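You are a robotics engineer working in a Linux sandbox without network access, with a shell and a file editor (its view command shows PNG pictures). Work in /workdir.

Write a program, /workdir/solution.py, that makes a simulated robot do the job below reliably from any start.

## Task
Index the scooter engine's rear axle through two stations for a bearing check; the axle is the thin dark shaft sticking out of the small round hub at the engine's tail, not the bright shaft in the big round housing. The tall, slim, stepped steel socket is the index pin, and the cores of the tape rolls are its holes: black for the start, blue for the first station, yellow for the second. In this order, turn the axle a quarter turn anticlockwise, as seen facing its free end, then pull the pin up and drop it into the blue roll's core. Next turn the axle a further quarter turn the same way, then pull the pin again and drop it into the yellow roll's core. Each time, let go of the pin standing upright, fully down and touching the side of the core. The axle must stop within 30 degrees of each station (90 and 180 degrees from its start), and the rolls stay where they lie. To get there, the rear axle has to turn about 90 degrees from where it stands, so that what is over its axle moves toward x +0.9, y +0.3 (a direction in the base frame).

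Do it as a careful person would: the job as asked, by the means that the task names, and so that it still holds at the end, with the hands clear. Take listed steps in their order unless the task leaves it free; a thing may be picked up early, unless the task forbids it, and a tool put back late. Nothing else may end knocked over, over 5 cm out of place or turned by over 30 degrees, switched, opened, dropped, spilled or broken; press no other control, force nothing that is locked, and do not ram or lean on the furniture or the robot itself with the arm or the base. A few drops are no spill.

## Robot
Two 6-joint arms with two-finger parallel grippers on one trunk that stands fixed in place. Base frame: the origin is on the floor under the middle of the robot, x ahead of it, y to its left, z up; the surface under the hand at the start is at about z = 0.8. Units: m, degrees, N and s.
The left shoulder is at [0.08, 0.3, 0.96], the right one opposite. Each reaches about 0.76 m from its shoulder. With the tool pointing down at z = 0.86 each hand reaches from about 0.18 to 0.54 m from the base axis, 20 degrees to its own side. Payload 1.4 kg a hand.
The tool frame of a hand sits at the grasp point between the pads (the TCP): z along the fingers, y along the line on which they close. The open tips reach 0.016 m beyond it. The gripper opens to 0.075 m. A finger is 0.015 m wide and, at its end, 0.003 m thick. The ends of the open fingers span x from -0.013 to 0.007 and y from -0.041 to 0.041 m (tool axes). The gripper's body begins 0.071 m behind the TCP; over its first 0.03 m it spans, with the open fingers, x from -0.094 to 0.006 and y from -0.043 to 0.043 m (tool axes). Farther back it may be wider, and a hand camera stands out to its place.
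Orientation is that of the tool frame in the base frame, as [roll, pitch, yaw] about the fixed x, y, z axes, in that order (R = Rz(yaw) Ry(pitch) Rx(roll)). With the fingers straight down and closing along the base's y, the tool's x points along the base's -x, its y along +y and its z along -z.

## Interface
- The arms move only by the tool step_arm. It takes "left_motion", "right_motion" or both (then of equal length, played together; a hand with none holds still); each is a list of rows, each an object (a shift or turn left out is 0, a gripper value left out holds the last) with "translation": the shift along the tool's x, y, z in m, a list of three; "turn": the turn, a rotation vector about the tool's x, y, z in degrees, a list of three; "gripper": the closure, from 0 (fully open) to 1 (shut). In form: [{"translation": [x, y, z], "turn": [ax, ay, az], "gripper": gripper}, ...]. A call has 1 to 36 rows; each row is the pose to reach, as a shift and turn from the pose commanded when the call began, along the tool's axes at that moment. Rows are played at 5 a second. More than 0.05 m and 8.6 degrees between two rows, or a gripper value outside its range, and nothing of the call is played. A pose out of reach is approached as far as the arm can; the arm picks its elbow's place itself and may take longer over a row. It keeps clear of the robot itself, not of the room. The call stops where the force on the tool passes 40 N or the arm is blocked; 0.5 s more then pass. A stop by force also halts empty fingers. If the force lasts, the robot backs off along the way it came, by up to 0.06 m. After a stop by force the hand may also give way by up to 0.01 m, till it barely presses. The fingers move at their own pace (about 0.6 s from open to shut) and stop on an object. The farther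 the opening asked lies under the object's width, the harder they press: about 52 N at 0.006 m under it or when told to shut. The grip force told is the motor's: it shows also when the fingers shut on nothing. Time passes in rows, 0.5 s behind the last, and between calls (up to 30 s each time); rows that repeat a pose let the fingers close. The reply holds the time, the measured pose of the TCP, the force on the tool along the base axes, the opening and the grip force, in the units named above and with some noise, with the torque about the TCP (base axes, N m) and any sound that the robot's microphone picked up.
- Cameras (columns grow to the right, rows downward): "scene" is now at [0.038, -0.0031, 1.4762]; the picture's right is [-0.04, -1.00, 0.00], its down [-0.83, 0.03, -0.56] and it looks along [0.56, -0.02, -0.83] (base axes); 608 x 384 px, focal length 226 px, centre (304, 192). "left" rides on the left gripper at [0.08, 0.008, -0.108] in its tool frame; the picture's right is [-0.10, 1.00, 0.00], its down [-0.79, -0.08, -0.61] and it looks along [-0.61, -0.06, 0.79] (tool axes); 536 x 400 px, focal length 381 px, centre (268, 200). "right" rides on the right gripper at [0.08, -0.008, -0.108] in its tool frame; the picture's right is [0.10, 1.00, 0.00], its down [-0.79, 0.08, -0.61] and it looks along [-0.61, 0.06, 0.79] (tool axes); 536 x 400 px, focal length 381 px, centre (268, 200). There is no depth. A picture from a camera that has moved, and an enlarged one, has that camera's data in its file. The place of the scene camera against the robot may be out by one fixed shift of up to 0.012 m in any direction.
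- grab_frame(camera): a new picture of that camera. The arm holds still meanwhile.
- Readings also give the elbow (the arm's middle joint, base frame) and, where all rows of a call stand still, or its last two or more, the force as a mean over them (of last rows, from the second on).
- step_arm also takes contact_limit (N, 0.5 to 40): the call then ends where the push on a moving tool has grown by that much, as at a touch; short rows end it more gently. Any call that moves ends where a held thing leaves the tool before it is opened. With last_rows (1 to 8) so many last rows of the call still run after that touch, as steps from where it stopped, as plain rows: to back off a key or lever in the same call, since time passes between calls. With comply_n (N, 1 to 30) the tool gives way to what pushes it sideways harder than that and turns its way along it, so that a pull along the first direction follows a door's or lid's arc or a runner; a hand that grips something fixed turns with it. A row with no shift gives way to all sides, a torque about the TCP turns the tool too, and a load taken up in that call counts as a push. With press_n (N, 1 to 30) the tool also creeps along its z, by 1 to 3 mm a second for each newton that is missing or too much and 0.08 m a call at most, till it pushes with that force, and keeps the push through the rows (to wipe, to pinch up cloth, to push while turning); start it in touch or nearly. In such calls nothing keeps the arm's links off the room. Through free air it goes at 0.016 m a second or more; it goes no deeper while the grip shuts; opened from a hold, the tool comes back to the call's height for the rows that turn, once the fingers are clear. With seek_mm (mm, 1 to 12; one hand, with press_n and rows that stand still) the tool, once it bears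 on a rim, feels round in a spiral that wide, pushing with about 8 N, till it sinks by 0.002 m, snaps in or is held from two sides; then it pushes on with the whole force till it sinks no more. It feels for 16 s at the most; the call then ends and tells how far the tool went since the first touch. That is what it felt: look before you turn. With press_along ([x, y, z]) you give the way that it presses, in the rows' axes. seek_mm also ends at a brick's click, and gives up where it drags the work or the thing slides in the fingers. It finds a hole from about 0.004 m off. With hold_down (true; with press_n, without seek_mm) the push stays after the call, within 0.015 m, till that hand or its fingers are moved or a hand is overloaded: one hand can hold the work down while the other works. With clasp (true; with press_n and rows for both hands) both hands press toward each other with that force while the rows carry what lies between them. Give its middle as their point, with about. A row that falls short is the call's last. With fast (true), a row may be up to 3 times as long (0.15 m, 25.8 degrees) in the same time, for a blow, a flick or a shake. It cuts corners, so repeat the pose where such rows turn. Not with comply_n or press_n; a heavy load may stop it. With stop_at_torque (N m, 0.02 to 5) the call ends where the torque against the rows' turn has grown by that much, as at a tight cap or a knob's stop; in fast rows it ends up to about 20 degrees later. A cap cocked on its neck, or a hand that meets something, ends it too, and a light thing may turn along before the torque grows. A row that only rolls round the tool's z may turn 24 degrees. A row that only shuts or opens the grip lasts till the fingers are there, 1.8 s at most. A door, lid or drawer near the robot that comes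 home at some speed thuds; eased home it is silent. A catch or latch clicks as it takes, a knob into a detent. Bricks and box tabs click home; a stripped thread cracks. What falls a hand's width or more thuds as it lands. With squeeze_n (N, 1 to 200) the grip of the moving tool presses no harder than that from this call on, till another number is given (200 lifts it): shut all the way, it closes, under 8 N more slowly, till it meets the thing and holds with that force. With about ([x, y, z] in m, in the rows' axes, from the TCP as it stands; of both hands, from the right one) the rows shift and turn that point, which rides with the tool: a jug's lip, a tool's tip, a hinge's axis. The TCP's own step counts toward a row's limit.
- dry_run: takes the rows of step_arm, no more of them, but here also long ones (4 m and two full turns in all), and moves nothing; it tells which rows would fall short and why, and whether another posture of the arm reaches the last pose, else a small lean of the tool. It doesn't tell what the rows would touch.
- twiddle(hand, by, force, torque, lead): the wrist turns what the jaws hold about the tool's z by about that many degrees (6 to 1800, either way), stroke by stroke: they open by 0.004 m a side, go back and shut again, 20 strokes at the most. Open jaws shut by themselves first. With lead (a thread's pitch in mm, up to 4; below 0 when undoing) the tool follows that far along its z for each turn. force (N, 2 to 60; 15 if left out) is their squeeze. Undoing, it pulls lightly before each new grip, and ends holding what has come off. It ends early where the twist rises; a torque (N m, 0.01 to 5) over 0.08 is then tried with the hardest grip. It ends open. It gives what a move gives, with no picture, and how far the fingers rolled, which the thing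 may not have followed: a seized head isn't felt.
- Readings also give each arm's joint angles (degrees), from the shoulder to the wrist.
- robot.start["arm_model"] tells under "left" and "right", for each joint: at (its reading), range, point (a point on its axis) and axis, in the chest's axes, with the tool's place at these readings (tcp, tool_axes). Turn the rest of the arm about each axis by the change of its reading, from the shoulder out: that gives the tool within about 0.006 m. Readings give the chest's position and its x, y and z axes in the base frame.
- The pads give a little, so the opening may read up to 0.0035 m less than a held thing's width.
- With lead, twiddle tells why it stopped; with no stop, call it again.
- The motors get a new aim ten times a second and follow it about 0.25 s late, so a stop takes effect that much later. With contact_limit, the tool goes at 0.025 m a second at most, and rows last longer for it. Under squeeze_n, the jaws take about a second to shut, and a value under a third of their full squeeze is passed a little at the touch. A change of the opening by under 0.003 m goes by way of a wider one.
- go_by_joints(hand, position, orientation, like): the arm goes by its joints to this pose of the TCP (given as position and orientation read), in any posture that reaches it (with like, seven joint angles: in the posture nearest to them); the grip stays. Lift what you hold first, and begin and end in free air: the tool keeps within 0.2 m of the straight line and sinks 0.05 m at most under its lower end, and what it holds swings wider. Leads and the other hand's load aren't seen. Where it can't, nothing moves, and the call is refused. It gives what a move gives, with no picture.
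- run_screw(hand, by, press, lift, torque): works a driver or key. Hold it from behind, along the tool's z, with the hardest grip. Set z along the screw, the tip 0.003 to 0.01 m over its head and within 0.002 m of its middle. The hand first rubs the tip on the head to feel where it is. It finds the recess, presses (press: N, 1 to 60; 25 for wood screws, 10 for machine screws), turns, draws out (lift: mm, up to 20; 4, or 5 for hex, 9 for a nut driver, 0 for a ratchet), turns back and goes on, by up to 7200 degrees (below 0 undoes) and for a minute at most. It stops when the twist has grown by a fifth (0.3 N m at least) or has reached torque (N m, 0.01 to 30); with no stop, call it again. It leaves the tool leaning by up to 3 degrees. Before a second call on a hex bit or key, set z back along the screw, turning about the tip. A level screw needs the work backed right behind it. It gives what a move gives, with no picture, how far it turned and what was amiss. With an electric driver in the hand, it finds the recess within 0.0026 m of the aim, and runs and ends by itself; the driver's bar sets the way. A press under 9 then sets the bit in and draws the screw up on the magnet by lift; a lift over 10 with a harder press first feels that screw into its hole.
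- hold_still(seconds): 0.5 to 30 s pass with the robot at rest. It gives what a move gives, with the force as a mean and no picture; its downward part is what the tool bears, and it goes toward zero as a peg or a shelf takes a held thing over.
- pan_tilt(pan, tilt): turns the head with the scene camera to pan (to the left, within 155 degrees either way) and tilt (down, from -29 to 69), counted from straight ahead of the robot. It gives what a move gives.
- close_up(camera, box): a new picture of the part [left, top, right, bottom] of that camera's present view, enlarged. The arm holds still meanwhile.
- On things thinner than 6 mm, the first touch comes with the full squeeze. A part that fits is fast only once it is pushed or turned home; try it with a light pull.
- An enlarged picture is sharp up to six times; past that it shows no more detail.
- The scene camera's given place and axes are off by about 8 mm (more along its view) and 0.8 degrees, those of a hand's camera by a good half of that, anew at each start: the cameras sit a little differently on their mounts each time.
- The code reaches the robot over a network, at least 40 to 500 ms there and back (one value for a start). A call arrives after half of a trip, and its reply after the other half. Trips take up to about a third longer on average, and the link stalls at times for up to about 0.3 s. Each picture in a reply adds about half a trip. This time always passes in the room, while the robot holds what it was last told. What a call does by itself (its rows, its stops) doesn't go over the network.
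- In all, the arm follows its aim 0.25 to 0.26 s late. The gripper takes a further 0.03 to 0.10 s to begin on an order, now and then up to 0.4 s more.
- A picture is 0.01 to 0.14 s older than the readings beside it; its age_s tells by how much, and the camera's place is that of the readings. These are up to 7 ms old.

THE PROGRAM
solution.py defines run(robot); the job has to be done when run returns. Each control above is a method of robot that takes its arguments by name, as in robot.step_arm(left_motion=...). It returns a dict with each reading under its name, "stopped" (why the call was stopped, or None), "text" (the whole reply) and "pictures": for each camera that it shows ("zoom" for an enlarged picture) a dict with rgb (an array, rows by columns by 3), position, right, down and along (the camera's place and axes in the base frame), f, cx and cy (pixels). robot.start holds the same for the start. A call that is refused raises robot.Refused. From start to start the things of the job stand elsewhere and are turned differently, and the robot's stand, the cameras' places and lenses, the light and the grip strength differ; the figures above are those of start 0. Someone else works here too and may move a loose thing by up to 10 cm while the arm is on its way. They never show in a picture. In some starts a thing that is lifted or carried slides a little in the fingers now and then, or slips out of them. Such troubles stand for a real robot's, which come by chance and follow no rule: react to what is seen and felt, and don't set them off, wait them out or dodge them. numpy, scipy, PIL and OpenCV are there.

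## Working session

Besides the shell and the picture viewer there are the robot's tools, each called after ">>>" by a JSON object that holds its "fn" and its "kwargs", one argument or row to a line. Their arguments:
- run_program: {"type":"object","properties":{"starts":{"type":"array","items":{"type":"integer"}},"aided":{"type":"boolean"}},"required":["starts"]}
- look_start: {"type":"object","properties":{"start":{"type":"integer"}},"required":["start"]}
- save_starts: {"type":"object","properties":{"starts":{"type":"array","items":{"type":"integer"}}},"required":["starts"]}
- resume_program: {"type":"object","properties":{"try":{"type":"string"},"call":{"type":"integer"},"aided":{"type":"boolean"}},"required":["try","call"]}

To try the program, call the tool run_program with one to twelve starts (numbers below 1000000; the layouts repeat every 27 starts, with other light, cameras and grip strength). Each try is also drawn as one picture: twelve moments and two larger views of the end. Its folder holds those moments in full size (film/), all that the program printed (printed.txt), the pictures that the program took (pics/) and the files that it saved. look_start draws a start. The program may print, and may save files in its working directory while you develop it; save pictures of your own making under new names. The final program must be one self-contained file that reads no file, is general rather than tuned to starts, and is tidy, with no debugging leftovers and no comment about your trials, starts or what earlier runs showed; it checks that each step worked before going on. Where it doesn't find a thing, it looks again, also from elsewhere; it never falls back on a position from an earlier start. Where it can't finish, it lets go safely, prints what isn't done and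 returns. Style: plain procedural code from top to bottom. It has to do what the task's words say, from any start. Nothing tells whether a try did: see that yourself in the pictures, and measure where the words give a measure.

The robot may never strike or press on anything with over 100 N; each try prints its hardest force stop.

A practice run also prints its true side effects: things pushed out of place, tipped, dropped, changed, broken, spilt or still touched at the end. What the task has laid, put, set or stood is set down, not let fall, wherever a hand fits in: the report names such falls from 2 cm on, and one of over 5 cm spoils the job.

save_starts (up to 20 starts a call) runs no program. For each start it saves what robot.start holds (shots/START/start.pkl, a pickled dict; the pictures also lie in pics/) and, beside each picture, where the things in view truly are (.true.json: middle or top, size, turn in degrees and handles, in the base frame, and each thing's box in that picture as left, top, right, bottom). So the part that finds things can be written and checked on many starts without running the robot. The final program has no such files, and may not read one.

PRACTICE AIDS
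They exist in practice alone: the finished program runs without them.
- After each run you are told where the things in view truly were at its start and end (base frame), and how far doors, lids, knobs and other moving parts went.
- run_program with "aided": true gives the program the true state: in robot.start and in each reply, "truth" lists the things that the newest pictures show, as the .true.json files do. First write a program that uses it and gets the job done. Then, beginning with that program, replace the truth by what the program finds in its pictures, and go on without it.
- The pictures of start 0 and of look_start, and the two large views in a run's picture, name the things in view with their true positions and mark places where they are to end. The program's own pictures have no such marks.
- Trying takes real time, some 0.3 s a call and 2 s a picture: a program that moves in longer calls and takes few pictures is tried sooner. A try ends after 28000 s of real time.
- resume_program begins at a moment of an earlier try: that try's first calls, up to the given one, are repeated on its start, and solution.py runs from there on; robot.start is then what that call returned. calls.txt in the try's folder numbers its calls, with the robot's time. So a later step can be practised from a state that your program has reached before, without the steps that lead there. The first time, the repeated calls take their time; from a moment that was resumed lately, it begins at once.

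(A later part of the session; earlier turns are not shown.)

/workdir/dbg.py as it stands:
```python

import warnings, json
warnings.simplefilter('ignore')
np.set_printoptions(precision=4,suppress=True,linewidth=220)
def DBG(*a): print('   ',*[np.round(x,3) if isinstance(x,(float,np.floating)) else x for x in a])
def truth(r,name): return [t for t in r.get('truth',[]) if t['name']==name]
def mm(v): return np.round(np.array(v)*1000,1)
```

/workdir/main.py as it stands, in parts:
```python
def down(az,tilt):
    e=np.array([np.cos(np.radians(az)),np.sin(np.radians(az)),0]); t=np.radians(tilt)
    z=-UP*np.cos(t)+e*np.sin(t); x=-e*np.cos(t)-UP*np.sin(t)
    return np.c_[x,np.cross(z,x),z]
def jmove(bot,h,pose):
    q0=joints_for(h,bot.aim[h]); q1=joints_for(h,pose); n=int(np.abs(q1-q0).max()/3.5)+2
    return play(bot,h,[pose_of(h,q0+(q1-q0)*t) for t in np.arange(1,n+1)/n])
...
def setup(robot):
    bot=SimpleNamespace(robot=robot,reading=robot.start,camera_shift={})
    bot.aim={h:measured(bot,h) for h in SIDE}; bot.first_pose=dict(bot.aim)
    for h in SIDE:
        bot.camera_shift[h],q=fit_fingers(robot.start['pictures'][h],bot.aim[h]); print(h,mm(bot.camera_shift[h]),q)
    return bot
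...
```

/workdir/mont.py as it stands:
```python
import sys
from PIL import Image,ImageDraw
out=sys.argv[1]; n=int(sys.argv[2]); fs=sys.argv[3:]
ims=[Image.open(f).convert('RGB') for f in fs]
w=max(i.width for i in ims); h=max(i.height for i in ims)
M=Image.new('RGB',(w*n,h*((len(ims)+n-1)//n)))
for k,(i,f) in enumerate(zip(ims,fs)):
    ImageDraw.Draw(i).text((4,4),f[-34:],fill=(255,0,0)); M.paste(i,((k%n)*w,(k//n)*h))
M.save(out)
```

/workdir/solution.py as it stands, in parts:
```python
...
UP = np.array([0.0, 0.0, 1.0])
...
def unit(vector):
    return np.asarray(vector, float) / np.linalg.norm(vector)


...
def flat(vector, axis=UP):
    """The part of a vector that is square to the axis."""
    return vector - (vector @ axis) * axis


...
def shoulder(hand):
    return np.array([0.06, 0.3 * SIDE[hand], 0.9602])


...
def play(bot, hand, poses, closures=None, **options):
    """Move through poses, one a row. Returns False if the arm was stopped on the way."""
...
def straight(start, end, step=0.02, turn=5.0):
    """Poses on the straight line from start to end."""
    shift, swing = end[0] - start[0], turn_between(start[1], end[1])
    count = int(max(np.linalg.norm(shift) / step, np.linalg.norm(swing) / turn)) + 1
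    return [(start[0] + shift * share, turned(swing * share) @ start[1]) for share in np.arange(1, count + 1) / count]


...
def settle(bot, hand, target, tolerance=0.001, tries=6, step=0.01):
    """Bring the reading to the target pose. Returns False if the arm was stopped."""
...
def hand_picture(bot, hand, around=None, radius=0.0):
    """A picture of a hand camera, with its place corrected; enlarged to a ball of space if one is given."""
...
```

View /workdir/my/a.png

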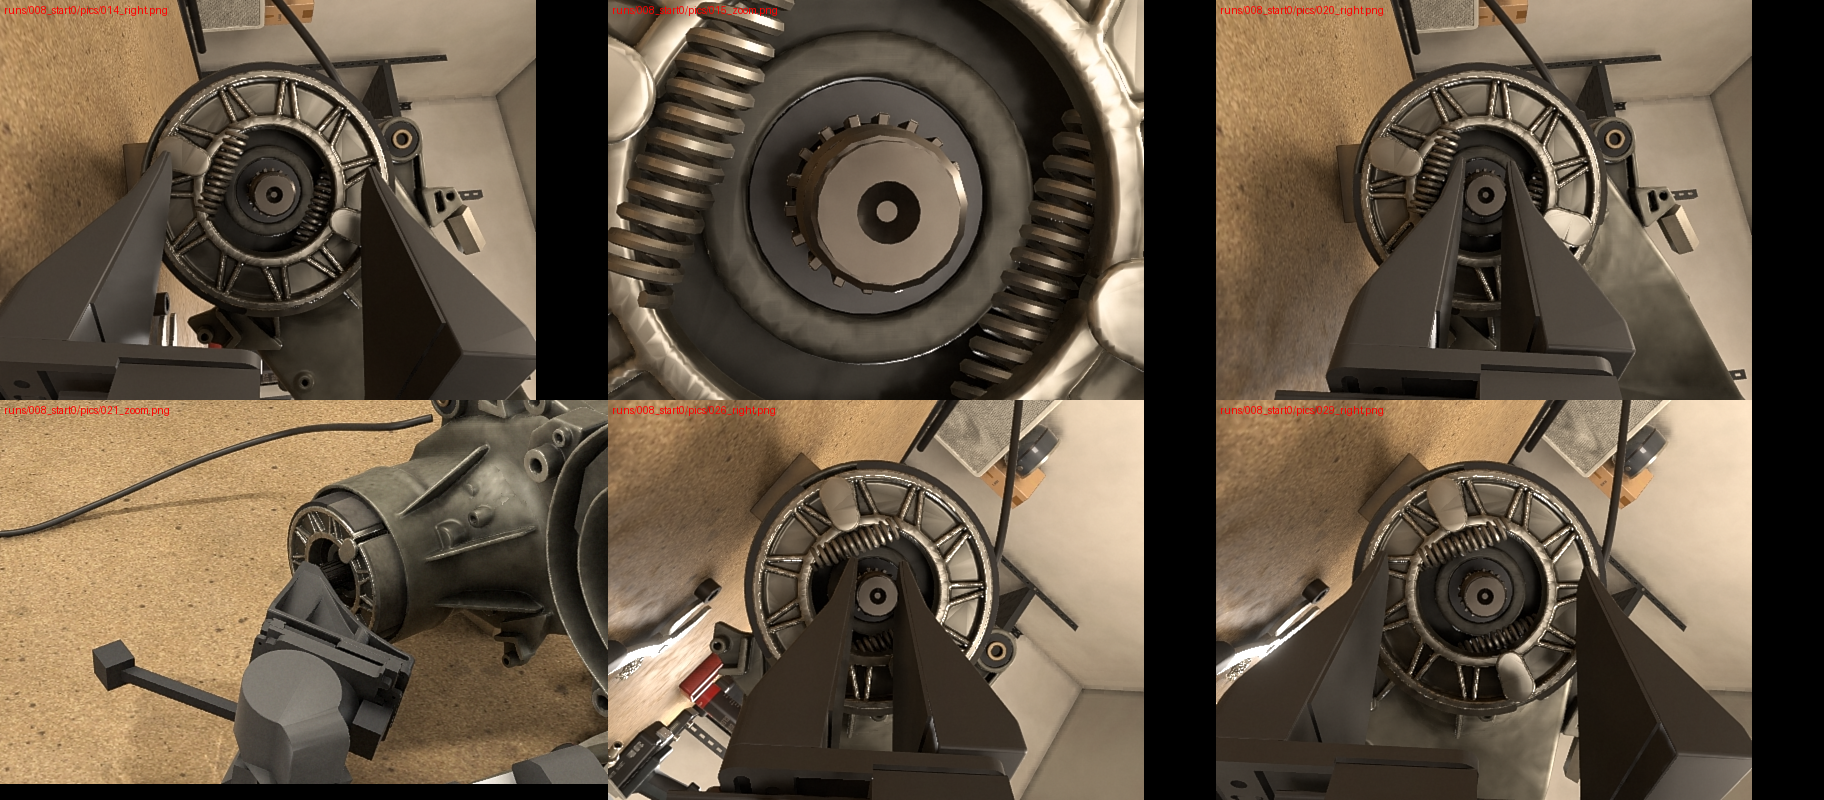

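```bash
cd /workdir; sed -n '1,/^def run/p' main.py | head -n -1 > head.py; cat > body.py <<'E'
def run(robot):
    bot=setup(robot)
    pin=np.array(truth(robot.start,'deep socket')[0]['centre']); pin[2]=0.8
    rolls=[np.array(t['centre']) for t in truth(robot.start,'insulating tape')]; print(rolls)
    h='left'
    def at(foot,z):
        d=foot-shoulder(h); return np.array([foot[0],foot[1],z]),down(np.degrees(np.arctan2(d[1],d[0])),20)
    p,R=bot.aim[h]; play(bot,h,straight((p,R),(np.array([p[0]-0.03,p[1],0.96]),R)))
    jmove(bot,h,at(pin,0.95)); settle(bot,h,at(pin,0.93),0.002)
    hand_picture(bot,h); hand_picture(bot,h,pin+0.04*UP,0.055)
    settle(bot,h,at(pin,0.9),0.002)
    hand_picture(bot,h); hand_picture(bot,h,pin+0.04*UP,0.05)
    p,R=at(pin,0.9); settle(bot,h,(p+0.04*flat(R[:,0])+0.02*UP,R),0.002)
    p2,R2=at(pin,0.92)
    d=pin-shoulder(h); az=np.degrees(np.arctan2(d[1],d[0])); e=unit(flat(d))
    play(bot,h,straight(bot.aim[h],(pin+[0,0,0.1]-0.04*e,down(az,20))))
    play(bot,h,straight(bot.aim[h],(pin+[0,0,0.09]-0.03*e,down(az,40))))
    hand_picture(bot,h); hand_picture(bot,h,pin+0.04*UP,0.05)
    play(bot,h,straight(bot.aim[h],at(pin,0.95)))
    for r in rolls[:2]:
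        jmove(bot,h,at(r,0.95)); settle(bot,h,at(r,0.91),0.002)
        hand_picture(bot,h); hand_picture(bot,h,r,0.04)
E
cat > build.sh <<'E'
#!/bin/bash
cd /workdir; cat src/*.py dbg.py head.py body.py > solution.py
E
./build.sh
```

```text
(no output)
```

>>> {"fn": "run_program", "kwargs": {
  "starts": [1],
  "aided": true
}}

```text
start 1: the program ran to its end; ended at 31 s after 24 calls; force stops 0; side effects: none; picture: runs/009_start1/film.png
truly, at the start (base frame, m): rear axle middle [0.708, -0.087, 0.909], turned to 0.0 degrees (shut 0.0, open 360.0); deep socket middle [0.4, 0.25, 0.84], turned -90.0 degrees; insulating tape middle [0.344, 0.126, 0.809], turned -45.0 degrees; insulating tape middle [0.356, 0.014, 0.809], turned 30.0 degrees; lighter flint wheel middle [0.276, -0.437, 0.865], turned to -0.0 degrees (shut 0.0, open 360.0); lighter gas key middle [0.271, -0.439, 0.859], slid to -0.0 (shut 0.0, open 0.003); lighter middle [0.279, -0.437, 0.834], turned -165.0 degrees; clear box lid middle [0.331, -0.603, 0.854], turned to 69.0 degrees (shut 0.0, open 170.0); engine spark plug middle [0.354, -0.296, 1.173], turned to 0.0 degrees (shut 0.0, open 360.0); insulating tape middle [0.4, 0.25, 0.809], turned -90.0 degrees; centre stand middle [0.362, -0.256, 0.905], turned to -0.0 degrees (shut 85.0, open 0.0); ratchet middle [0.388, -0.522, 0.811], turned 129.0 degrees; clear plastic box middle [0.313, -0.62, 0.811], turned 132.0 degrees; crankcase bolt middle [0.406, -0.233, 1.082], turned -161.0 degrees; ratchet socket middle [0.447, -0.565, 0.811], turned to 0.0 degrees (shut 0.0, open 360.0); grease brush middle [0.58, 0.34, 0.808], turned 2.0 degrees
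truly, at the end (base frame, m): rear axle middle [0.708, -0.087, 0.909], turned to 0.0 degrees (shut 0.0, open 360.0); deep socket middle [0.4, 0.25, 0.84], turned -90.0 degrees; insulating tape middle [0.344, 0.126, 0.809], turned -45.0 degrees; insulating tape middle [0.356, 0.014, 0.809], turned 30.0 degrees; lighter flint wheel middle [0.276, -0.437, 0.865], turned to -0.0 degrees (shut 0.0, open 360.0); lighter gas key middle [0.271, -0.439, 0.859], slid to -0.0 (shut 0.0, open 0.003); grey hose middle [0.534, -0.008, 0.844]; lighter middle [0.279, -0.437, 0.834], turned -165.0 degrees; clear box lid middle [0.331, -0.603, 0.854], turned to 69.0 degrees (shut 0.0, open 170.0); engine spark plug middle [0.354, -0.296, 1.173], turned to 0.0 degrees (shut 0.0, open 360.0); insulating tape middle [0.4, 0.25, 0.809], turned -90.0 degrees; crankshaft middle [0.464, -0.178, 1.063], turned to 0.0 degrees (shut 0.0, open 360.0); centre stand middle [0.362, -0.256, 0.905], turned to -0.0 degrees (shut 85.0, open 0.0); ratchet middle [0.388, -0.522, 0.811], turned 129.0 degrees; clear plastic box middle [0.313, -0.62, 0.811], turned 132.0 degrees; crankcase bolt middle [0.406, -0.233, 1.082], turned -161.0 degrees
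truly, parts that move: rear axle turns from 0 (shut) to 360 (open) degrees: 0 at the start, 0 to 0 on the way, 0 at the end; lighter flint wheel turns from 0 (shut) to 360 (open) degrees: -0 at the start, -0 to -0 on the way, -0 at the end; lighter gas key slides from 0 (shut) to 3 (open) mm: -0 at the start, -0 to -0 on the way, -0 at the end; clear box lid turns from 0 (shut) to 170 (open) degrees: 69 at the start, 69 to 69 on the way, 69 at the end; engine spark plug turns from 0 (shut) to 360 (open) degrees: 0 at the start, 0 to 0 on the way, 0 at the end; centre stand turns from 85 (shut) to 0 (open) degrees: -0 at the start, -0 to -0 on the way, -0 at the end; ratchet socket turns from 0 (shut) to 360 (open) degrees: 0 at the start, 0 to 0 on the way, 0 at the end; crankshaft turns from 0 (shut) to 360 (open) degrees: 0 at the start, 0 to 0 on the way, 0 at the end
left [-1.4 -0.3 -6.6] 0.9868421052631579
right [ 1.1 -0.1  3.3] 0.8947368421052632
[array([0.344, 0.126, 0.809]), array([0.356, 0.014, 0.809]), array([0.4  , 0.25 , 0.809])]
```

```bash
cd /workdir; R=$(ls -d runs/* | tail -1); ls $R/pics/*.png; python3 mont.py my/a.png 4 $(ls $R/pics/*.png | tail -n +4)
```

```text
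runs/009_start1/pics/000_left.png
runs/009_start1/pics/000_right.png
runs/009_start1/pics/000_scene.png
runs/009_start1/pics/005_left.png
runs/009_start1/pics/006_zoom.png
runs/009_start1/pics/009_left.png
runs/009_start1/pics/010_zoom.png
runs/009_start1/pics/015_left.png
runs/009_start1/pics/016_zoom.png
runs/009_start1/pics/021_left.png
runs/009_start1/pics/022_zoom.png
runs/009_start1/pics/028_left.png
runs/009_start1/pics/029_zoom.png
```

View /workdir/my/a.png

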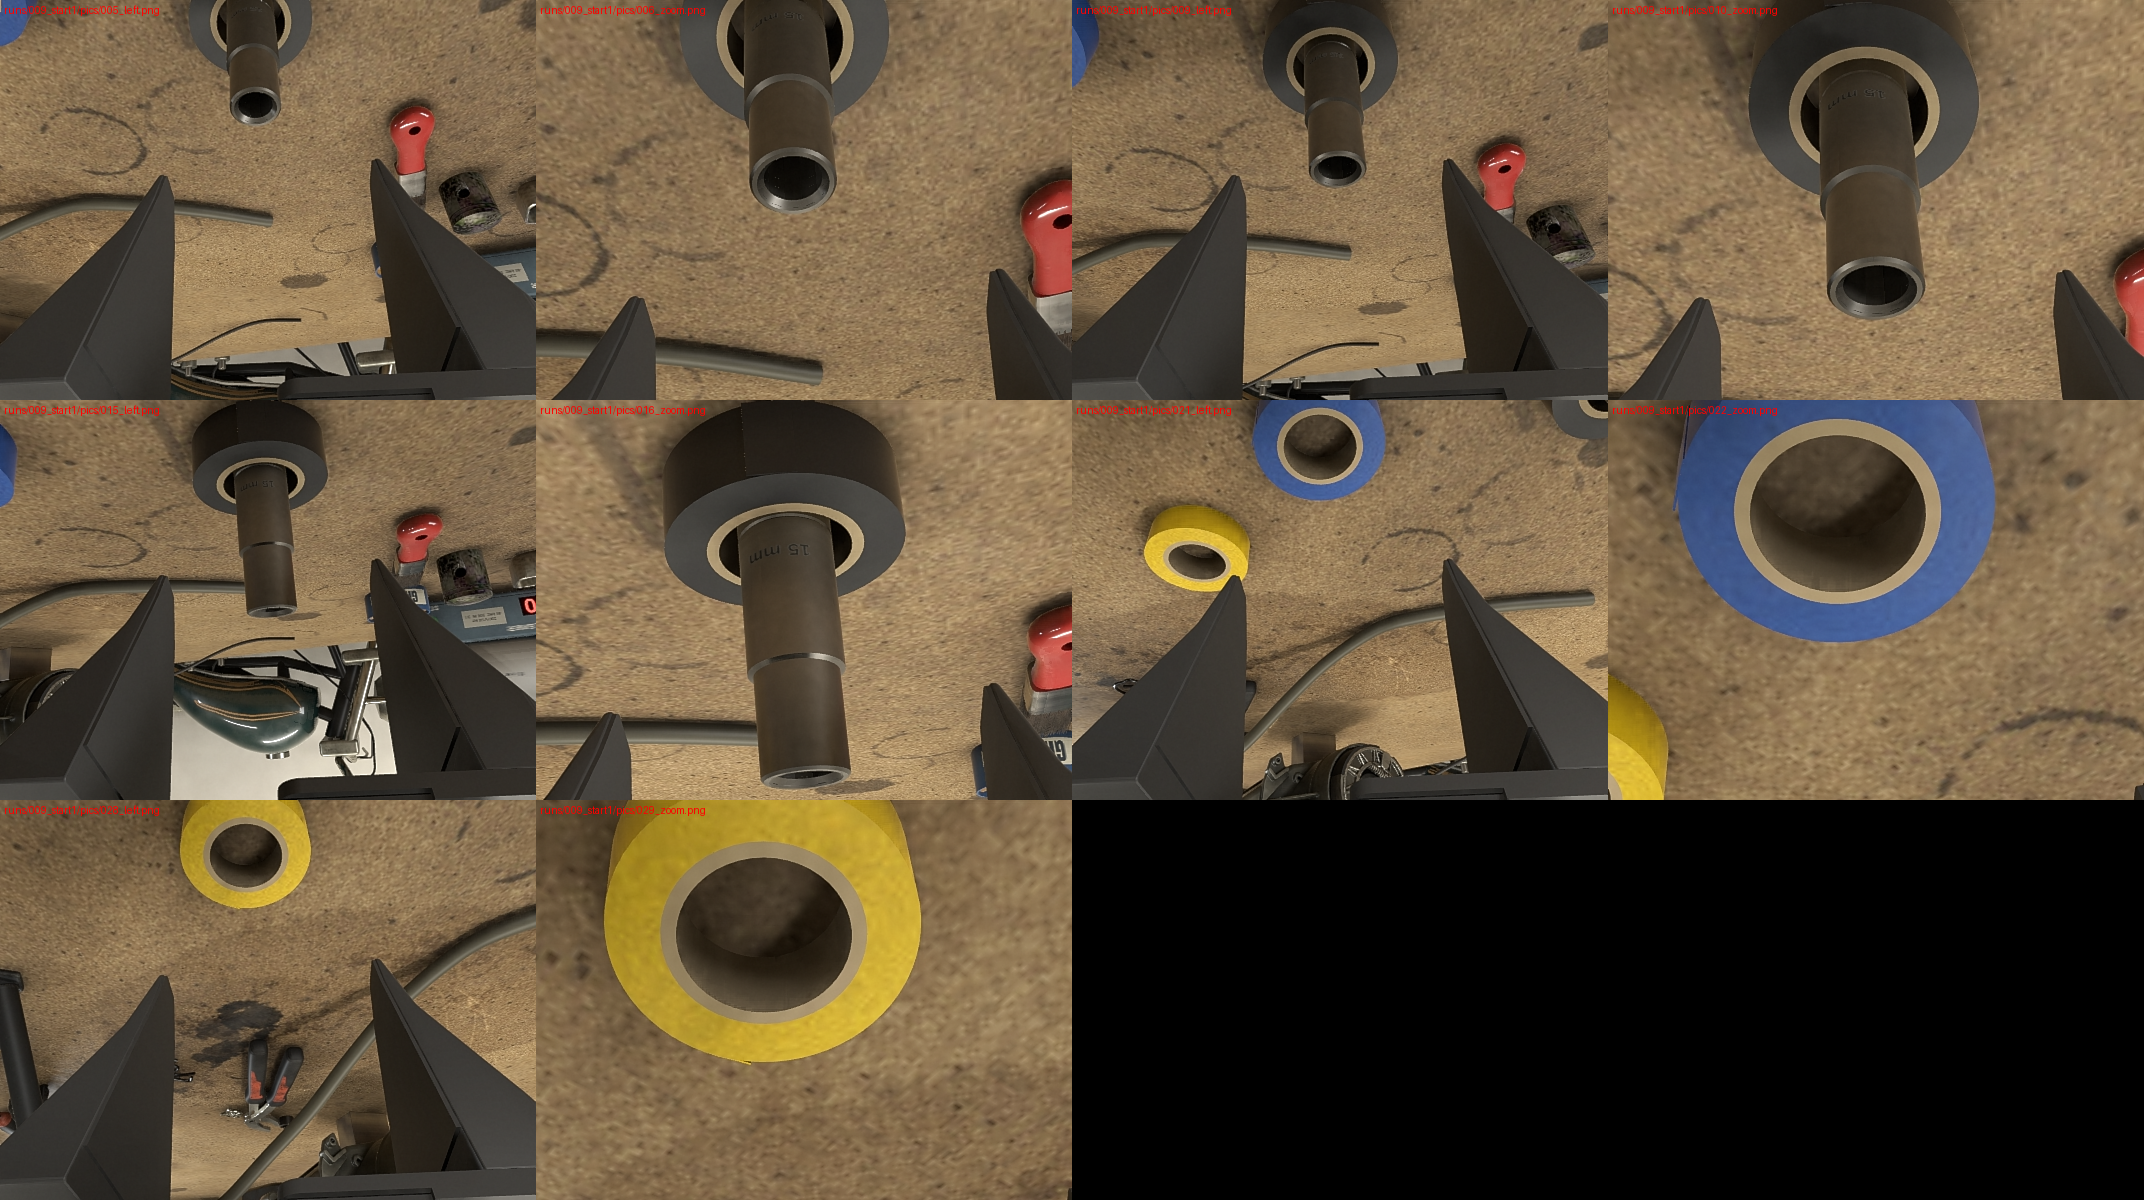

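```bash
cd /workdir && ls && cat src/10_base.py src/20_fit.py
```

```text
body.py
build.sh
dbg.py
dev.py
head.py
kin.py
lib0.py
main.py
mont.py
my
pics
plan.py
runs
shots
solution.py
src
start0
t1.py
t2.py
t3.py
tab.py
vis0.py
"""Index a scooter engine's rear axle through two stations, moving the index pin from roll to roll.

The arms are soft and their readings are a few millimetres and degrees off, so the head camera only
says roughly where things are. Each hand then fits a 3-D outline of the thing to its own camera's
picture and moves relative to that. Units: metres, degrees, seconds.
"""
from types import SimpleNamespace

import cv2
import numpy as np
from scipy import ndimage
from scipy.optimize import least_squares
from scipy.spatial.transform import Rotation

UP = np.array([0.0, 0.0, 1.0])
BENCH = 0.8

# The robot.
SIDE = {"left": 1, "right": -1}
UPPER_ARM, FOREARM, ELBOW_OFFSET, WRIST, TOOL_LENGTH, TOOL_OFFSET = 0.264, 0.245, 0.06, 0.074, 0.1663, 0.044
ELBOW_STRAIGHT = np.degrees(np.arctan2(ELBOW_OFFSET, FOREARM))
JOINT_LOW = np.array([-140, -80, ELBOW_STRAIGHT + 12, -85, 8, -108])
JOINT_HIGH = np.array([140, 110, 168, 85, 172, 108])
DEAD_BAND = np.array([0.2, 0.55, 0.4, 0.4, 0.2, 0.2])
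OPENING = 0.075
FINGER_OUTLINE = np.array([[-24.2, 0, -8.0], [-5.6, 0, 15.4], [5.2, 0, 15.7],
                           [8.2, 1.1, 12.0], [8.2, 5.9, -14.2], [8.2, 16.4, -39.2]]) / 1000

# The engine's tail: rings on the hub's face as (radius, +1 if brighter outside), and the axle.
HUB_RINGS = ((0.0282, 1), (0.0318, -1), (0.0473, 1), (0.0505, -1))
AXLE_LENGTH, AXLE_RADIUS, AXLE_DIMPLE, AXLE_HEIGHT = 0.0315, 0.008, 0.0027, 0.109


class Trouble(Exception):
    """A step cannot be finished."""


# ---------------------------------------------------------------------------------- geometry

def unit(vector):
    return np.asarray(vector, float) / np.linalg.norm(vector)


def turned(vector):
    """Rotation matrix of a rotation vector in degrees."""
    return Rotation.from_rotvec(vector, degrees=True).as_matrix()


def turn_between(first, second):
    """Rotation vector in degrees that takes the axes first to the axes second."""
    return Rotation.from_matrix(second @ first.T).as_rotvec(degrees=True)


def across(axis):
    """Two unit vectors that are square to the axis and to each other."""
    first = unit(np.cross(axis, UP if abs(axis[2]) < 0.8 else [1.0, 0, 0]))
    return first, np.cross(axis, first)


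def leaned(axis, lean):
    """The axis, leaned sideways by two small angles in radians."""
    first, second = across(axis)
    return unit(axis + lean[0] * first + lean[1] * second)


def flat(vector, axis=UP):
    """The part of a vector that is square to the axis."""
    return vector - (vector @ axis) * axis


# ---------------------------------------------------------------------------------- fitting outlines
# An outline is an array of edge samples: each has its place, its direction and the way to its bright side.

def project(pic, points):
    offset = points - pic["position"]
    depth = offset @ pic["along"]
    return np.stack([pic["cx"] + pic["f"] * (offset @ pic["right"]) / depth,
                     pic["cy"] + pic["f"] * (offset @ pic["down"]) / depth], -1)


def ring(centre, axis, radius, sign, count=48):
    first, second = across(axis)
    angle = np.arange(count)[:, None] * 2 * np.pi / count
    out = np.cos(angle) * first + np.sin(angle) * second
    return np.stack([centre + radius * out, np.cross(axis, out), sign * out], 1)


def segment(start, end, bright, count):
    points = start + (np.arange(count)[:, None] + 0.5) / count * (end - start)
    return np.stack([points, np.tile(unit(end - start), (count, 1)), np.tile(bright, (count, 1))], 1)


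def shifted(outline, shift):
    return outline + np.array([shift, np.zeros(3), np.zeros(3)])


def in_picture(pic, outline):
    """The pixels of an outline, and its normals toward the bright side."""
    at = project(pic, outline[:, 0])
    along = project(pic, outline[:, 0] + 1e-4 * outline[:, 1]) - at
    bright = project(pic, outline[:, 0] + 1e-4 * outline[:, 2]) - at
    normal = along[:, ::-1] * [1, -1] / np.linalg.norm(along, axis=1, keepdims=True)
    return at, normal * np.sign((normal * bright).sum(1, keepdims=True))


def channel(pic, weights=(1 / 3, 1 / 3, 1 / 3)):
    """A mix of the colours on a log scale, so that edges count alike in light and in shade."""
    mix = cv2.GaussianBlur(pic["rgb"].astype(np.float32), (0, 0), 0.8) @ np.float32(weights)
    return np.log(np.maximum(mix, 0) + 12)


def sample(image, at):
    return ndimage.map_coordinates(image, [at[..., 1] - 0.5, at[..., 0] - 0.5], order=1, mode="nearest")


def edge_directions(image, blur):
    """The image's gradient, cut to about unit length wherever there is a clear edge."""
    down, right = np.gradient(cv2.GaussianBlur(image, (0, 0), blur))
    size = np.hypot(right, down) + 0.03
    return right / size, down / size


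def search(pic, image, outline, spread, depths=(0.0,), blur=1.2):
    """Slide an outline over the picture by up to spread pixels; return the best score and its shift."""
    size = 2 * spread + 1
    right, down = (np.pad(part, size) for part in edge_directions(image, blur))
    middle = outline[:, 0].mean(0)
    best_score, best_shift = -1.0, np.zeros(3)
    for depth in depths:
        shift = depth * unit(middle - pic["position"])
        at, normal = in_picture(pic, shifted(outline, shift))
        votes = np.zeros((size, size), np.float32)
        for (u, v), (nu, nv) in zip(np.floor(at).astype(int) + size - spread, normal):
            if 0 <= u <= right.shape[1] - size and 0 <= v <= right.shape[0] - size:
                votes += nu * right[v:v + size, u:u + size] + nv * down[v:v + size, u:u + size]
        v, u = np.unravel_index(votes.argmax(), votes.shape)
        if votes[v, u] / len(at) > best_score:
            pixel = (middle + shift - pic["position"]) @ pic["along"] / pic["f"]
            best_score = votes[v, u] / len(at)
            best_shift = shift + pixel * ((u - spread) * pic["right"] + (v - spread) * pic["down"])
    return best_score, best_shift


def snap(image, at, normal, reach):
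    """For each sample the steepest rising edge within reach pixels, and whether there is one."""
    steps = np.arange(-reach - 0.5, reach + 0.6, 0.25)
    profile = sample(image, at[:, None] + steps[:, None] * normal[:, None])
    slope = profile[:, 4:] - profile[:, :-4]
    peak = slope.argmax(1)
    inner = np.clip(peak, 2, slope.shape[1] - 3)
    low, top, high = (slope[np.arange(len(at)), inner + k] for k in (-2, 0, 2))
    fine = 0.25 * np.clip((high - low) / np.maximum(2 * top - low - high, 1e-6), -1, 1)
    inside = ((at > 2) & (at < np.array(image.shape[::-1]) - 2)).all(1)
    return at + (steps[2:-2][inner] + fine)[:, None] * normal, inside & (peak == inner) & (top > 0.03)


def fit(pic, image, model, loose, reaches=(4, 2.5, 2)):
    """Fit the parameters of model(x), which start at 0 and may stray by about loose, to the edges.

    Returns them with the share of the outline that lies on an edge.
    """
    loose = np.array(loose, float)
    x = np.zeros(len(loose))
    for reach in reaches:
        at, normal = in_picture(pic, model(x * loose))
        edge, found = snap(image, at, normal, reach)

        def misfit(x):
            off = ((project(pic, model(x * loose)[:, 0]) - edge) * normal).sum(1)[found] / (0.25 * reach)
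            return np.r_[np.sign(off) * np.sqrt(np.log1p(off ** 2)), 0.5 * x]

        result = least_squares(misfit, x, ftol=1e-4)
        x = result.x
    return x * loose, (np.abs(result.fun[:found.sum()]) < 1.3).sum() / len(found)
```

```bash
cd /workdir && cat src/30_arm.py src/40_cam.py src/50_hub.py
```

```text
# ---------------------------------------------------------------------------------- the arms
# A pose is (place, axes) of a tool. Joint angles are six numbers, from the shoulder to the wrist.

def shoulder(hand):
    return np.array([0.06, 0.3 * SIDE[hand], 0.9602])


def links(hand, q):
    """The shoulder, elbow and two wrist points, the last wrist joint's axis, and the tool's pose."""
    side = SIDE[hand]
    axes = turned([0, 0, -side * q[0]])
    points = [shoulder(hand) + 0.02 * axes[:, 0]]
    for angle, link in zip(q[1:4], ([0, 0, UPPER_ARM], [-ELBOW_OFFSET, 0, FOREARM], [0, 0, WRIST])):
        axes = axes @ turned([0, angle, 0])
        points.append(points[-1] + axes @ link)
    tool = axes @ turned([-side * (q[4] - 90), 0, 0]) @ turned([0, 0, -side * q[5]])
    return points, -axes[:, 0], (points[-1] + tool @ [TOOL_OFFSET, 0, TOOL_LENGTH], tool)


def pose_of(hand, q):
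    return links(hand, q)[2]


def joints_for(hand, pose):
    """The joint angles of a pose with the elbow up; beyond reach, those of the stretched arm."""
    place, axes = pose
    side = SIDE[hand]
    reach = place - axes @ [TOOL_OFFSET, 0, TOOL_LENGTH] - shoulder(hand)
    out = unit(flat(reach))
    hinge = np.cross(UP, out)
    last = unit(flat(axes[:, 2], hinge))
    wrist = reach - 0.02 * out - WRIST * last
    forearm = np.hypot(FOREARM, ELBOW_OFFSET)
    bend = np.arccos(np.clip((wrist @ wrist - UPPER_ARM ** 2 - forearm ** 2) / (2 * UPPER_ARM * forearm), -1, 1))
    lift = np.arctan2(wrist @ out, wrist[2]) - np.arctan2(forearm * np.sin(bend), UPPER_ARM + forearm * np.cos(bend))
    elbow = bend + np.radians(ELBOW_STRAIGHT)
    pitch = (np.arctan2(last @ out, last[2]) - lift - elbow + np.pi) % (2 * np.pi) - np.pi
    unrolled = np.cross(hinge, last)
    roll = np.arctan2(axes[:, 0] @ np.cross(axes[:, 2], unrolled), axes[:, 0] @ unrolled)
    return np.degrees([-side * np.arctan2(out[1], out[0]), lift, elbow, pitch,
                       np.pi / 2 + side * np.arcsin(axes[:, 2] @ hinge), -side * roll])


def measured(bot, hand):
    axes = Rotation.from_euler("xyz", bot.reading[hand + "_orientation"], degrees=True).as_matrix()
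    return np.array(bot.reading[hand + "_position"], float), axes


def finger_gap(bot, hand):
    return bot.reading[hand + "_finger_gap"]


def play(bot, hand, poses, closures=None, **options):
    """Move through poses, one a row. Returns False if the arm was stopped on the way."""
    for first in range(0, len(poses), 36):
        place, axes = bot.aim[hand]
        rows = [{"translation": (axes.T @ (to - place)).tolist(), "turn": (axes.T @ turn_between(axes, to_axes)).tolist()}
                for to, to_axes in poses[first:first + 36]]
        for row, closure in zip(rows, [] if closures is None else closures[first:]):
            row["gripper"] = float(closure)
        bot.reading = bot.robot.step_arm(**{hand + "_motion": rows}, **options)
        if bot.reading["stopped"]:
            bot.aim[hand] = measured(bot, hand)
            return False
        bot.aim[hand] = poses[first + len(rows) - 1]
    return True


def straight(start, end, step=0.02, turn=5.0):
    """Poses on the straight line from start to end."""
    shift, swing = end[0] - start[0], turn_between(start[1], end[1])
    count = int(max(np.linalg.norm(shift) / step, np.linalg.norm(swing) / turn)) + 1
    return [(start[0] + shift * share, turned(swing * share) @ start[1]) for share in np.arange(1, count + 1) / count]


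def set_fingers(bot, hand, *gaps, **options):
    """Bring the fingers to each of these openings in turn."""
    return play(bot, hand, [bot.aim[hand]] * len(gaps), [1 - gap / OPENING for gap in gaps], **options)


def nudge(bot, hand, target, step=0.01):
    """One move toward a target reading. Each joint that has to move is led across its friction."""
    now = joints_for(hand, measured(bot, hand))
    wanted = joints_for(hand, target) - now
    lead = joints_for(hand, bot.aim[hand]) - now
    way = np.sign(wanted)
    lead = np.where(np.abs(wanted) > 0.06, way * np.clip(way * lead, 0.8 * DEAD_BAND, 3 * DEAD_BAND), 0.8 * lead)
    return play(bot, hand, straight(bot.aim[hand], pose_of(hand, now + wanted + lead), step))


def settle(bot, hand, target, tolerance=0.001, tries=6, step=0.01):
    """Bring the reading to the target pose. Returns False if the arm was stopped."""
    for _ in range(tries):
        place, axes = measured(bot, hand)
        if np.linalg.norm(target[0] - place) < tolerance and np.linalg.norm(turn_between(axes, target[1])) < 700 * tolerance:
            break
        if not nudge(bot, hand, target, step):
            return False
    return True


def slacken(bot, hand):
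    """Aim at where the tool is, so that the arm stops pushing."""
    return play(bot, hand, straight(bot.aim[hand], measured(bot, hand)))


# ---------------------------------------------------------------------------------- the hand cameras

def hand_picture(bot, hand, around=None, radius=0.0):
    """A picture of a hand camera, with its place corrected; enlarged to a ball of space if one is given."""
    if around is None:
        pic = dict(bot.robot.grab_frame(camera=hand)["pictures"][hand])
    else:
        pic = enlarged(bot, hand, hand_view(bot, hand), around, radius)
    pic["position"] = pic["position"] - measured(bot, hand)[1] @ bot.camera_shift[hand]
    return pic


def hand_view(bot, hand):
    """Where a hand camera is now, without taking a picture."""
    first = bot.robot.start["pictures"][hand]
    (place, axes), (first_place, first_axes) = measured(bot, hand), bot.first_pose[hand]
    swing = axes @ first_axes.T
    return dict(first, position=place + swing @ (first["position"] - first_place) - axes @ bot.camera_shift[hand],
                **{name: swing @ first[name] for name in ("right", "down", "along")})


def enlarged(bot, camera, view, around, radius):
    """A close-up that just holds a ball of space."""
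    size = np.array(view["rgb"].shape[1::-1])
    share = 2 * radius * view["f"] / ((around - view["position"]) @ view["along"]) / size[1]
    half = np.clip(share, 1 / 6, 1) * size / 2
    middle = np.clip(project(view, around), half, size - half)
    box = np.r_[middle - half, middle + half].round().astype(int).tolist()
    return dict(bot.robot.close_up(camera=camera, box=box)["pictures"]["zoom"])


def finger_outline(pose, gap):
    place, axes = pose
    parts = []
    for side in (-1, 1):
        corners = place + ((FINGER_OUTLINE + [0, gap / 2, 0]) * [1, side, 1]) @ axes.T
        outward = side * axes[:, 1]
        for k, (bright, count) in enumerate(((-outward, 12), (-outward, 4), (axes[:, 2], 2), (outward, 10), (outward, 10))):
            parts.append(segment(corners[k], corners[k + 1], bright, count))
    return np.concatenate(parts)


def fit_fingers(pic, pose):
    """How far the open fingers appear from where they should (tool axes), and how well they fit."""
    place, axes = pose
    image = channel(pic, (1.3, 0, -0.6))
    _, shift = search(pic, image, finger_outline(pose, OPENING), 30, np.arange(-0.02, 0.0201, 0.002))
    x, quality = fit(pic, image, lambda x: finger_outline((place + shift + x[:3], turned(x[3:]) @ axes), OPENING),
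                     [0.005] * 3 + [0.3] * 3)
    return axes.T @ (shift + x[:3]), quality


# ---------------------------------------------------------------------------------- the axle

def hub_outline(centre, axis):
    return np.concatenate([ring(centre, axis, radius, sign, 60) for radius, sign in HUB_RINGS])


def tip_outline(tip, axis):
    return np.concatenate([ring(tip, axis, AXLE_DIMPLE, 1, 20), ring(tip, axis, AXLE_RADIUS - 0.001, -1, 12)])


def fit_hub(pic, centre, axis, spread):
    """The middle of the hub's face and the axle's direction, seen from about end-on; None if not seen."""
    image = channel(pic)
    depths = np.arange(-spread, spread + 1e-6, 0.004)
    score, shift = search(pic, image, hub_outline(centre, axis), int(spread * 2200), depths)
    x, quality = fit(pic, image, lambda x: hub_outline(centre + shift + x[:3], leaned(axis, x[3:])), [0.005] * 3 + [0.03] * 2)
    centre = centre + shift + x[:3]
    tip_score, shift = search(pic, image, tip_outline(centre + AXLE_LENGTH * axis, axis), 14, blur=0.8)
    tip = centre + AXLE_LENGTH * axis + shift
    x, _ = fit(pic, image, lambda x: ring(tip + x, axis, AXLE_DIMPLE, 1, 20), [0.0005] * 3, (2,))
    sight = unit(tip + x - pic["position"])
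    tip = pic["position"] + sight * ((centre + AXLE_LENGTH * axis - pic["position"]) @ axis) / (sight @ axis)
    DBG('hub', score, quality, tip_score)
    if quality < 0.3 or tip_score < 0.3:
        return None
    return centre, unit(tip - centre)


def axle_grip(centre, axis, turn, slant):
    """The tool's pose on the axle. turn: the camera's side, from straight up; slant: the tool against the axle."""
    side = turned(turn * axis) @ unit(flat(UP, axis))
    ahead = -axis * np.cos(np.radians(slant)) + side * np.sin(np.radians(slant))
    x = unit(flat(side, ahead))
    return centre + (AXLE_LENGTH - 0.006) * axis - 0.001 * x, np.c_[x, np.cross(ahead, x), ahead]
```

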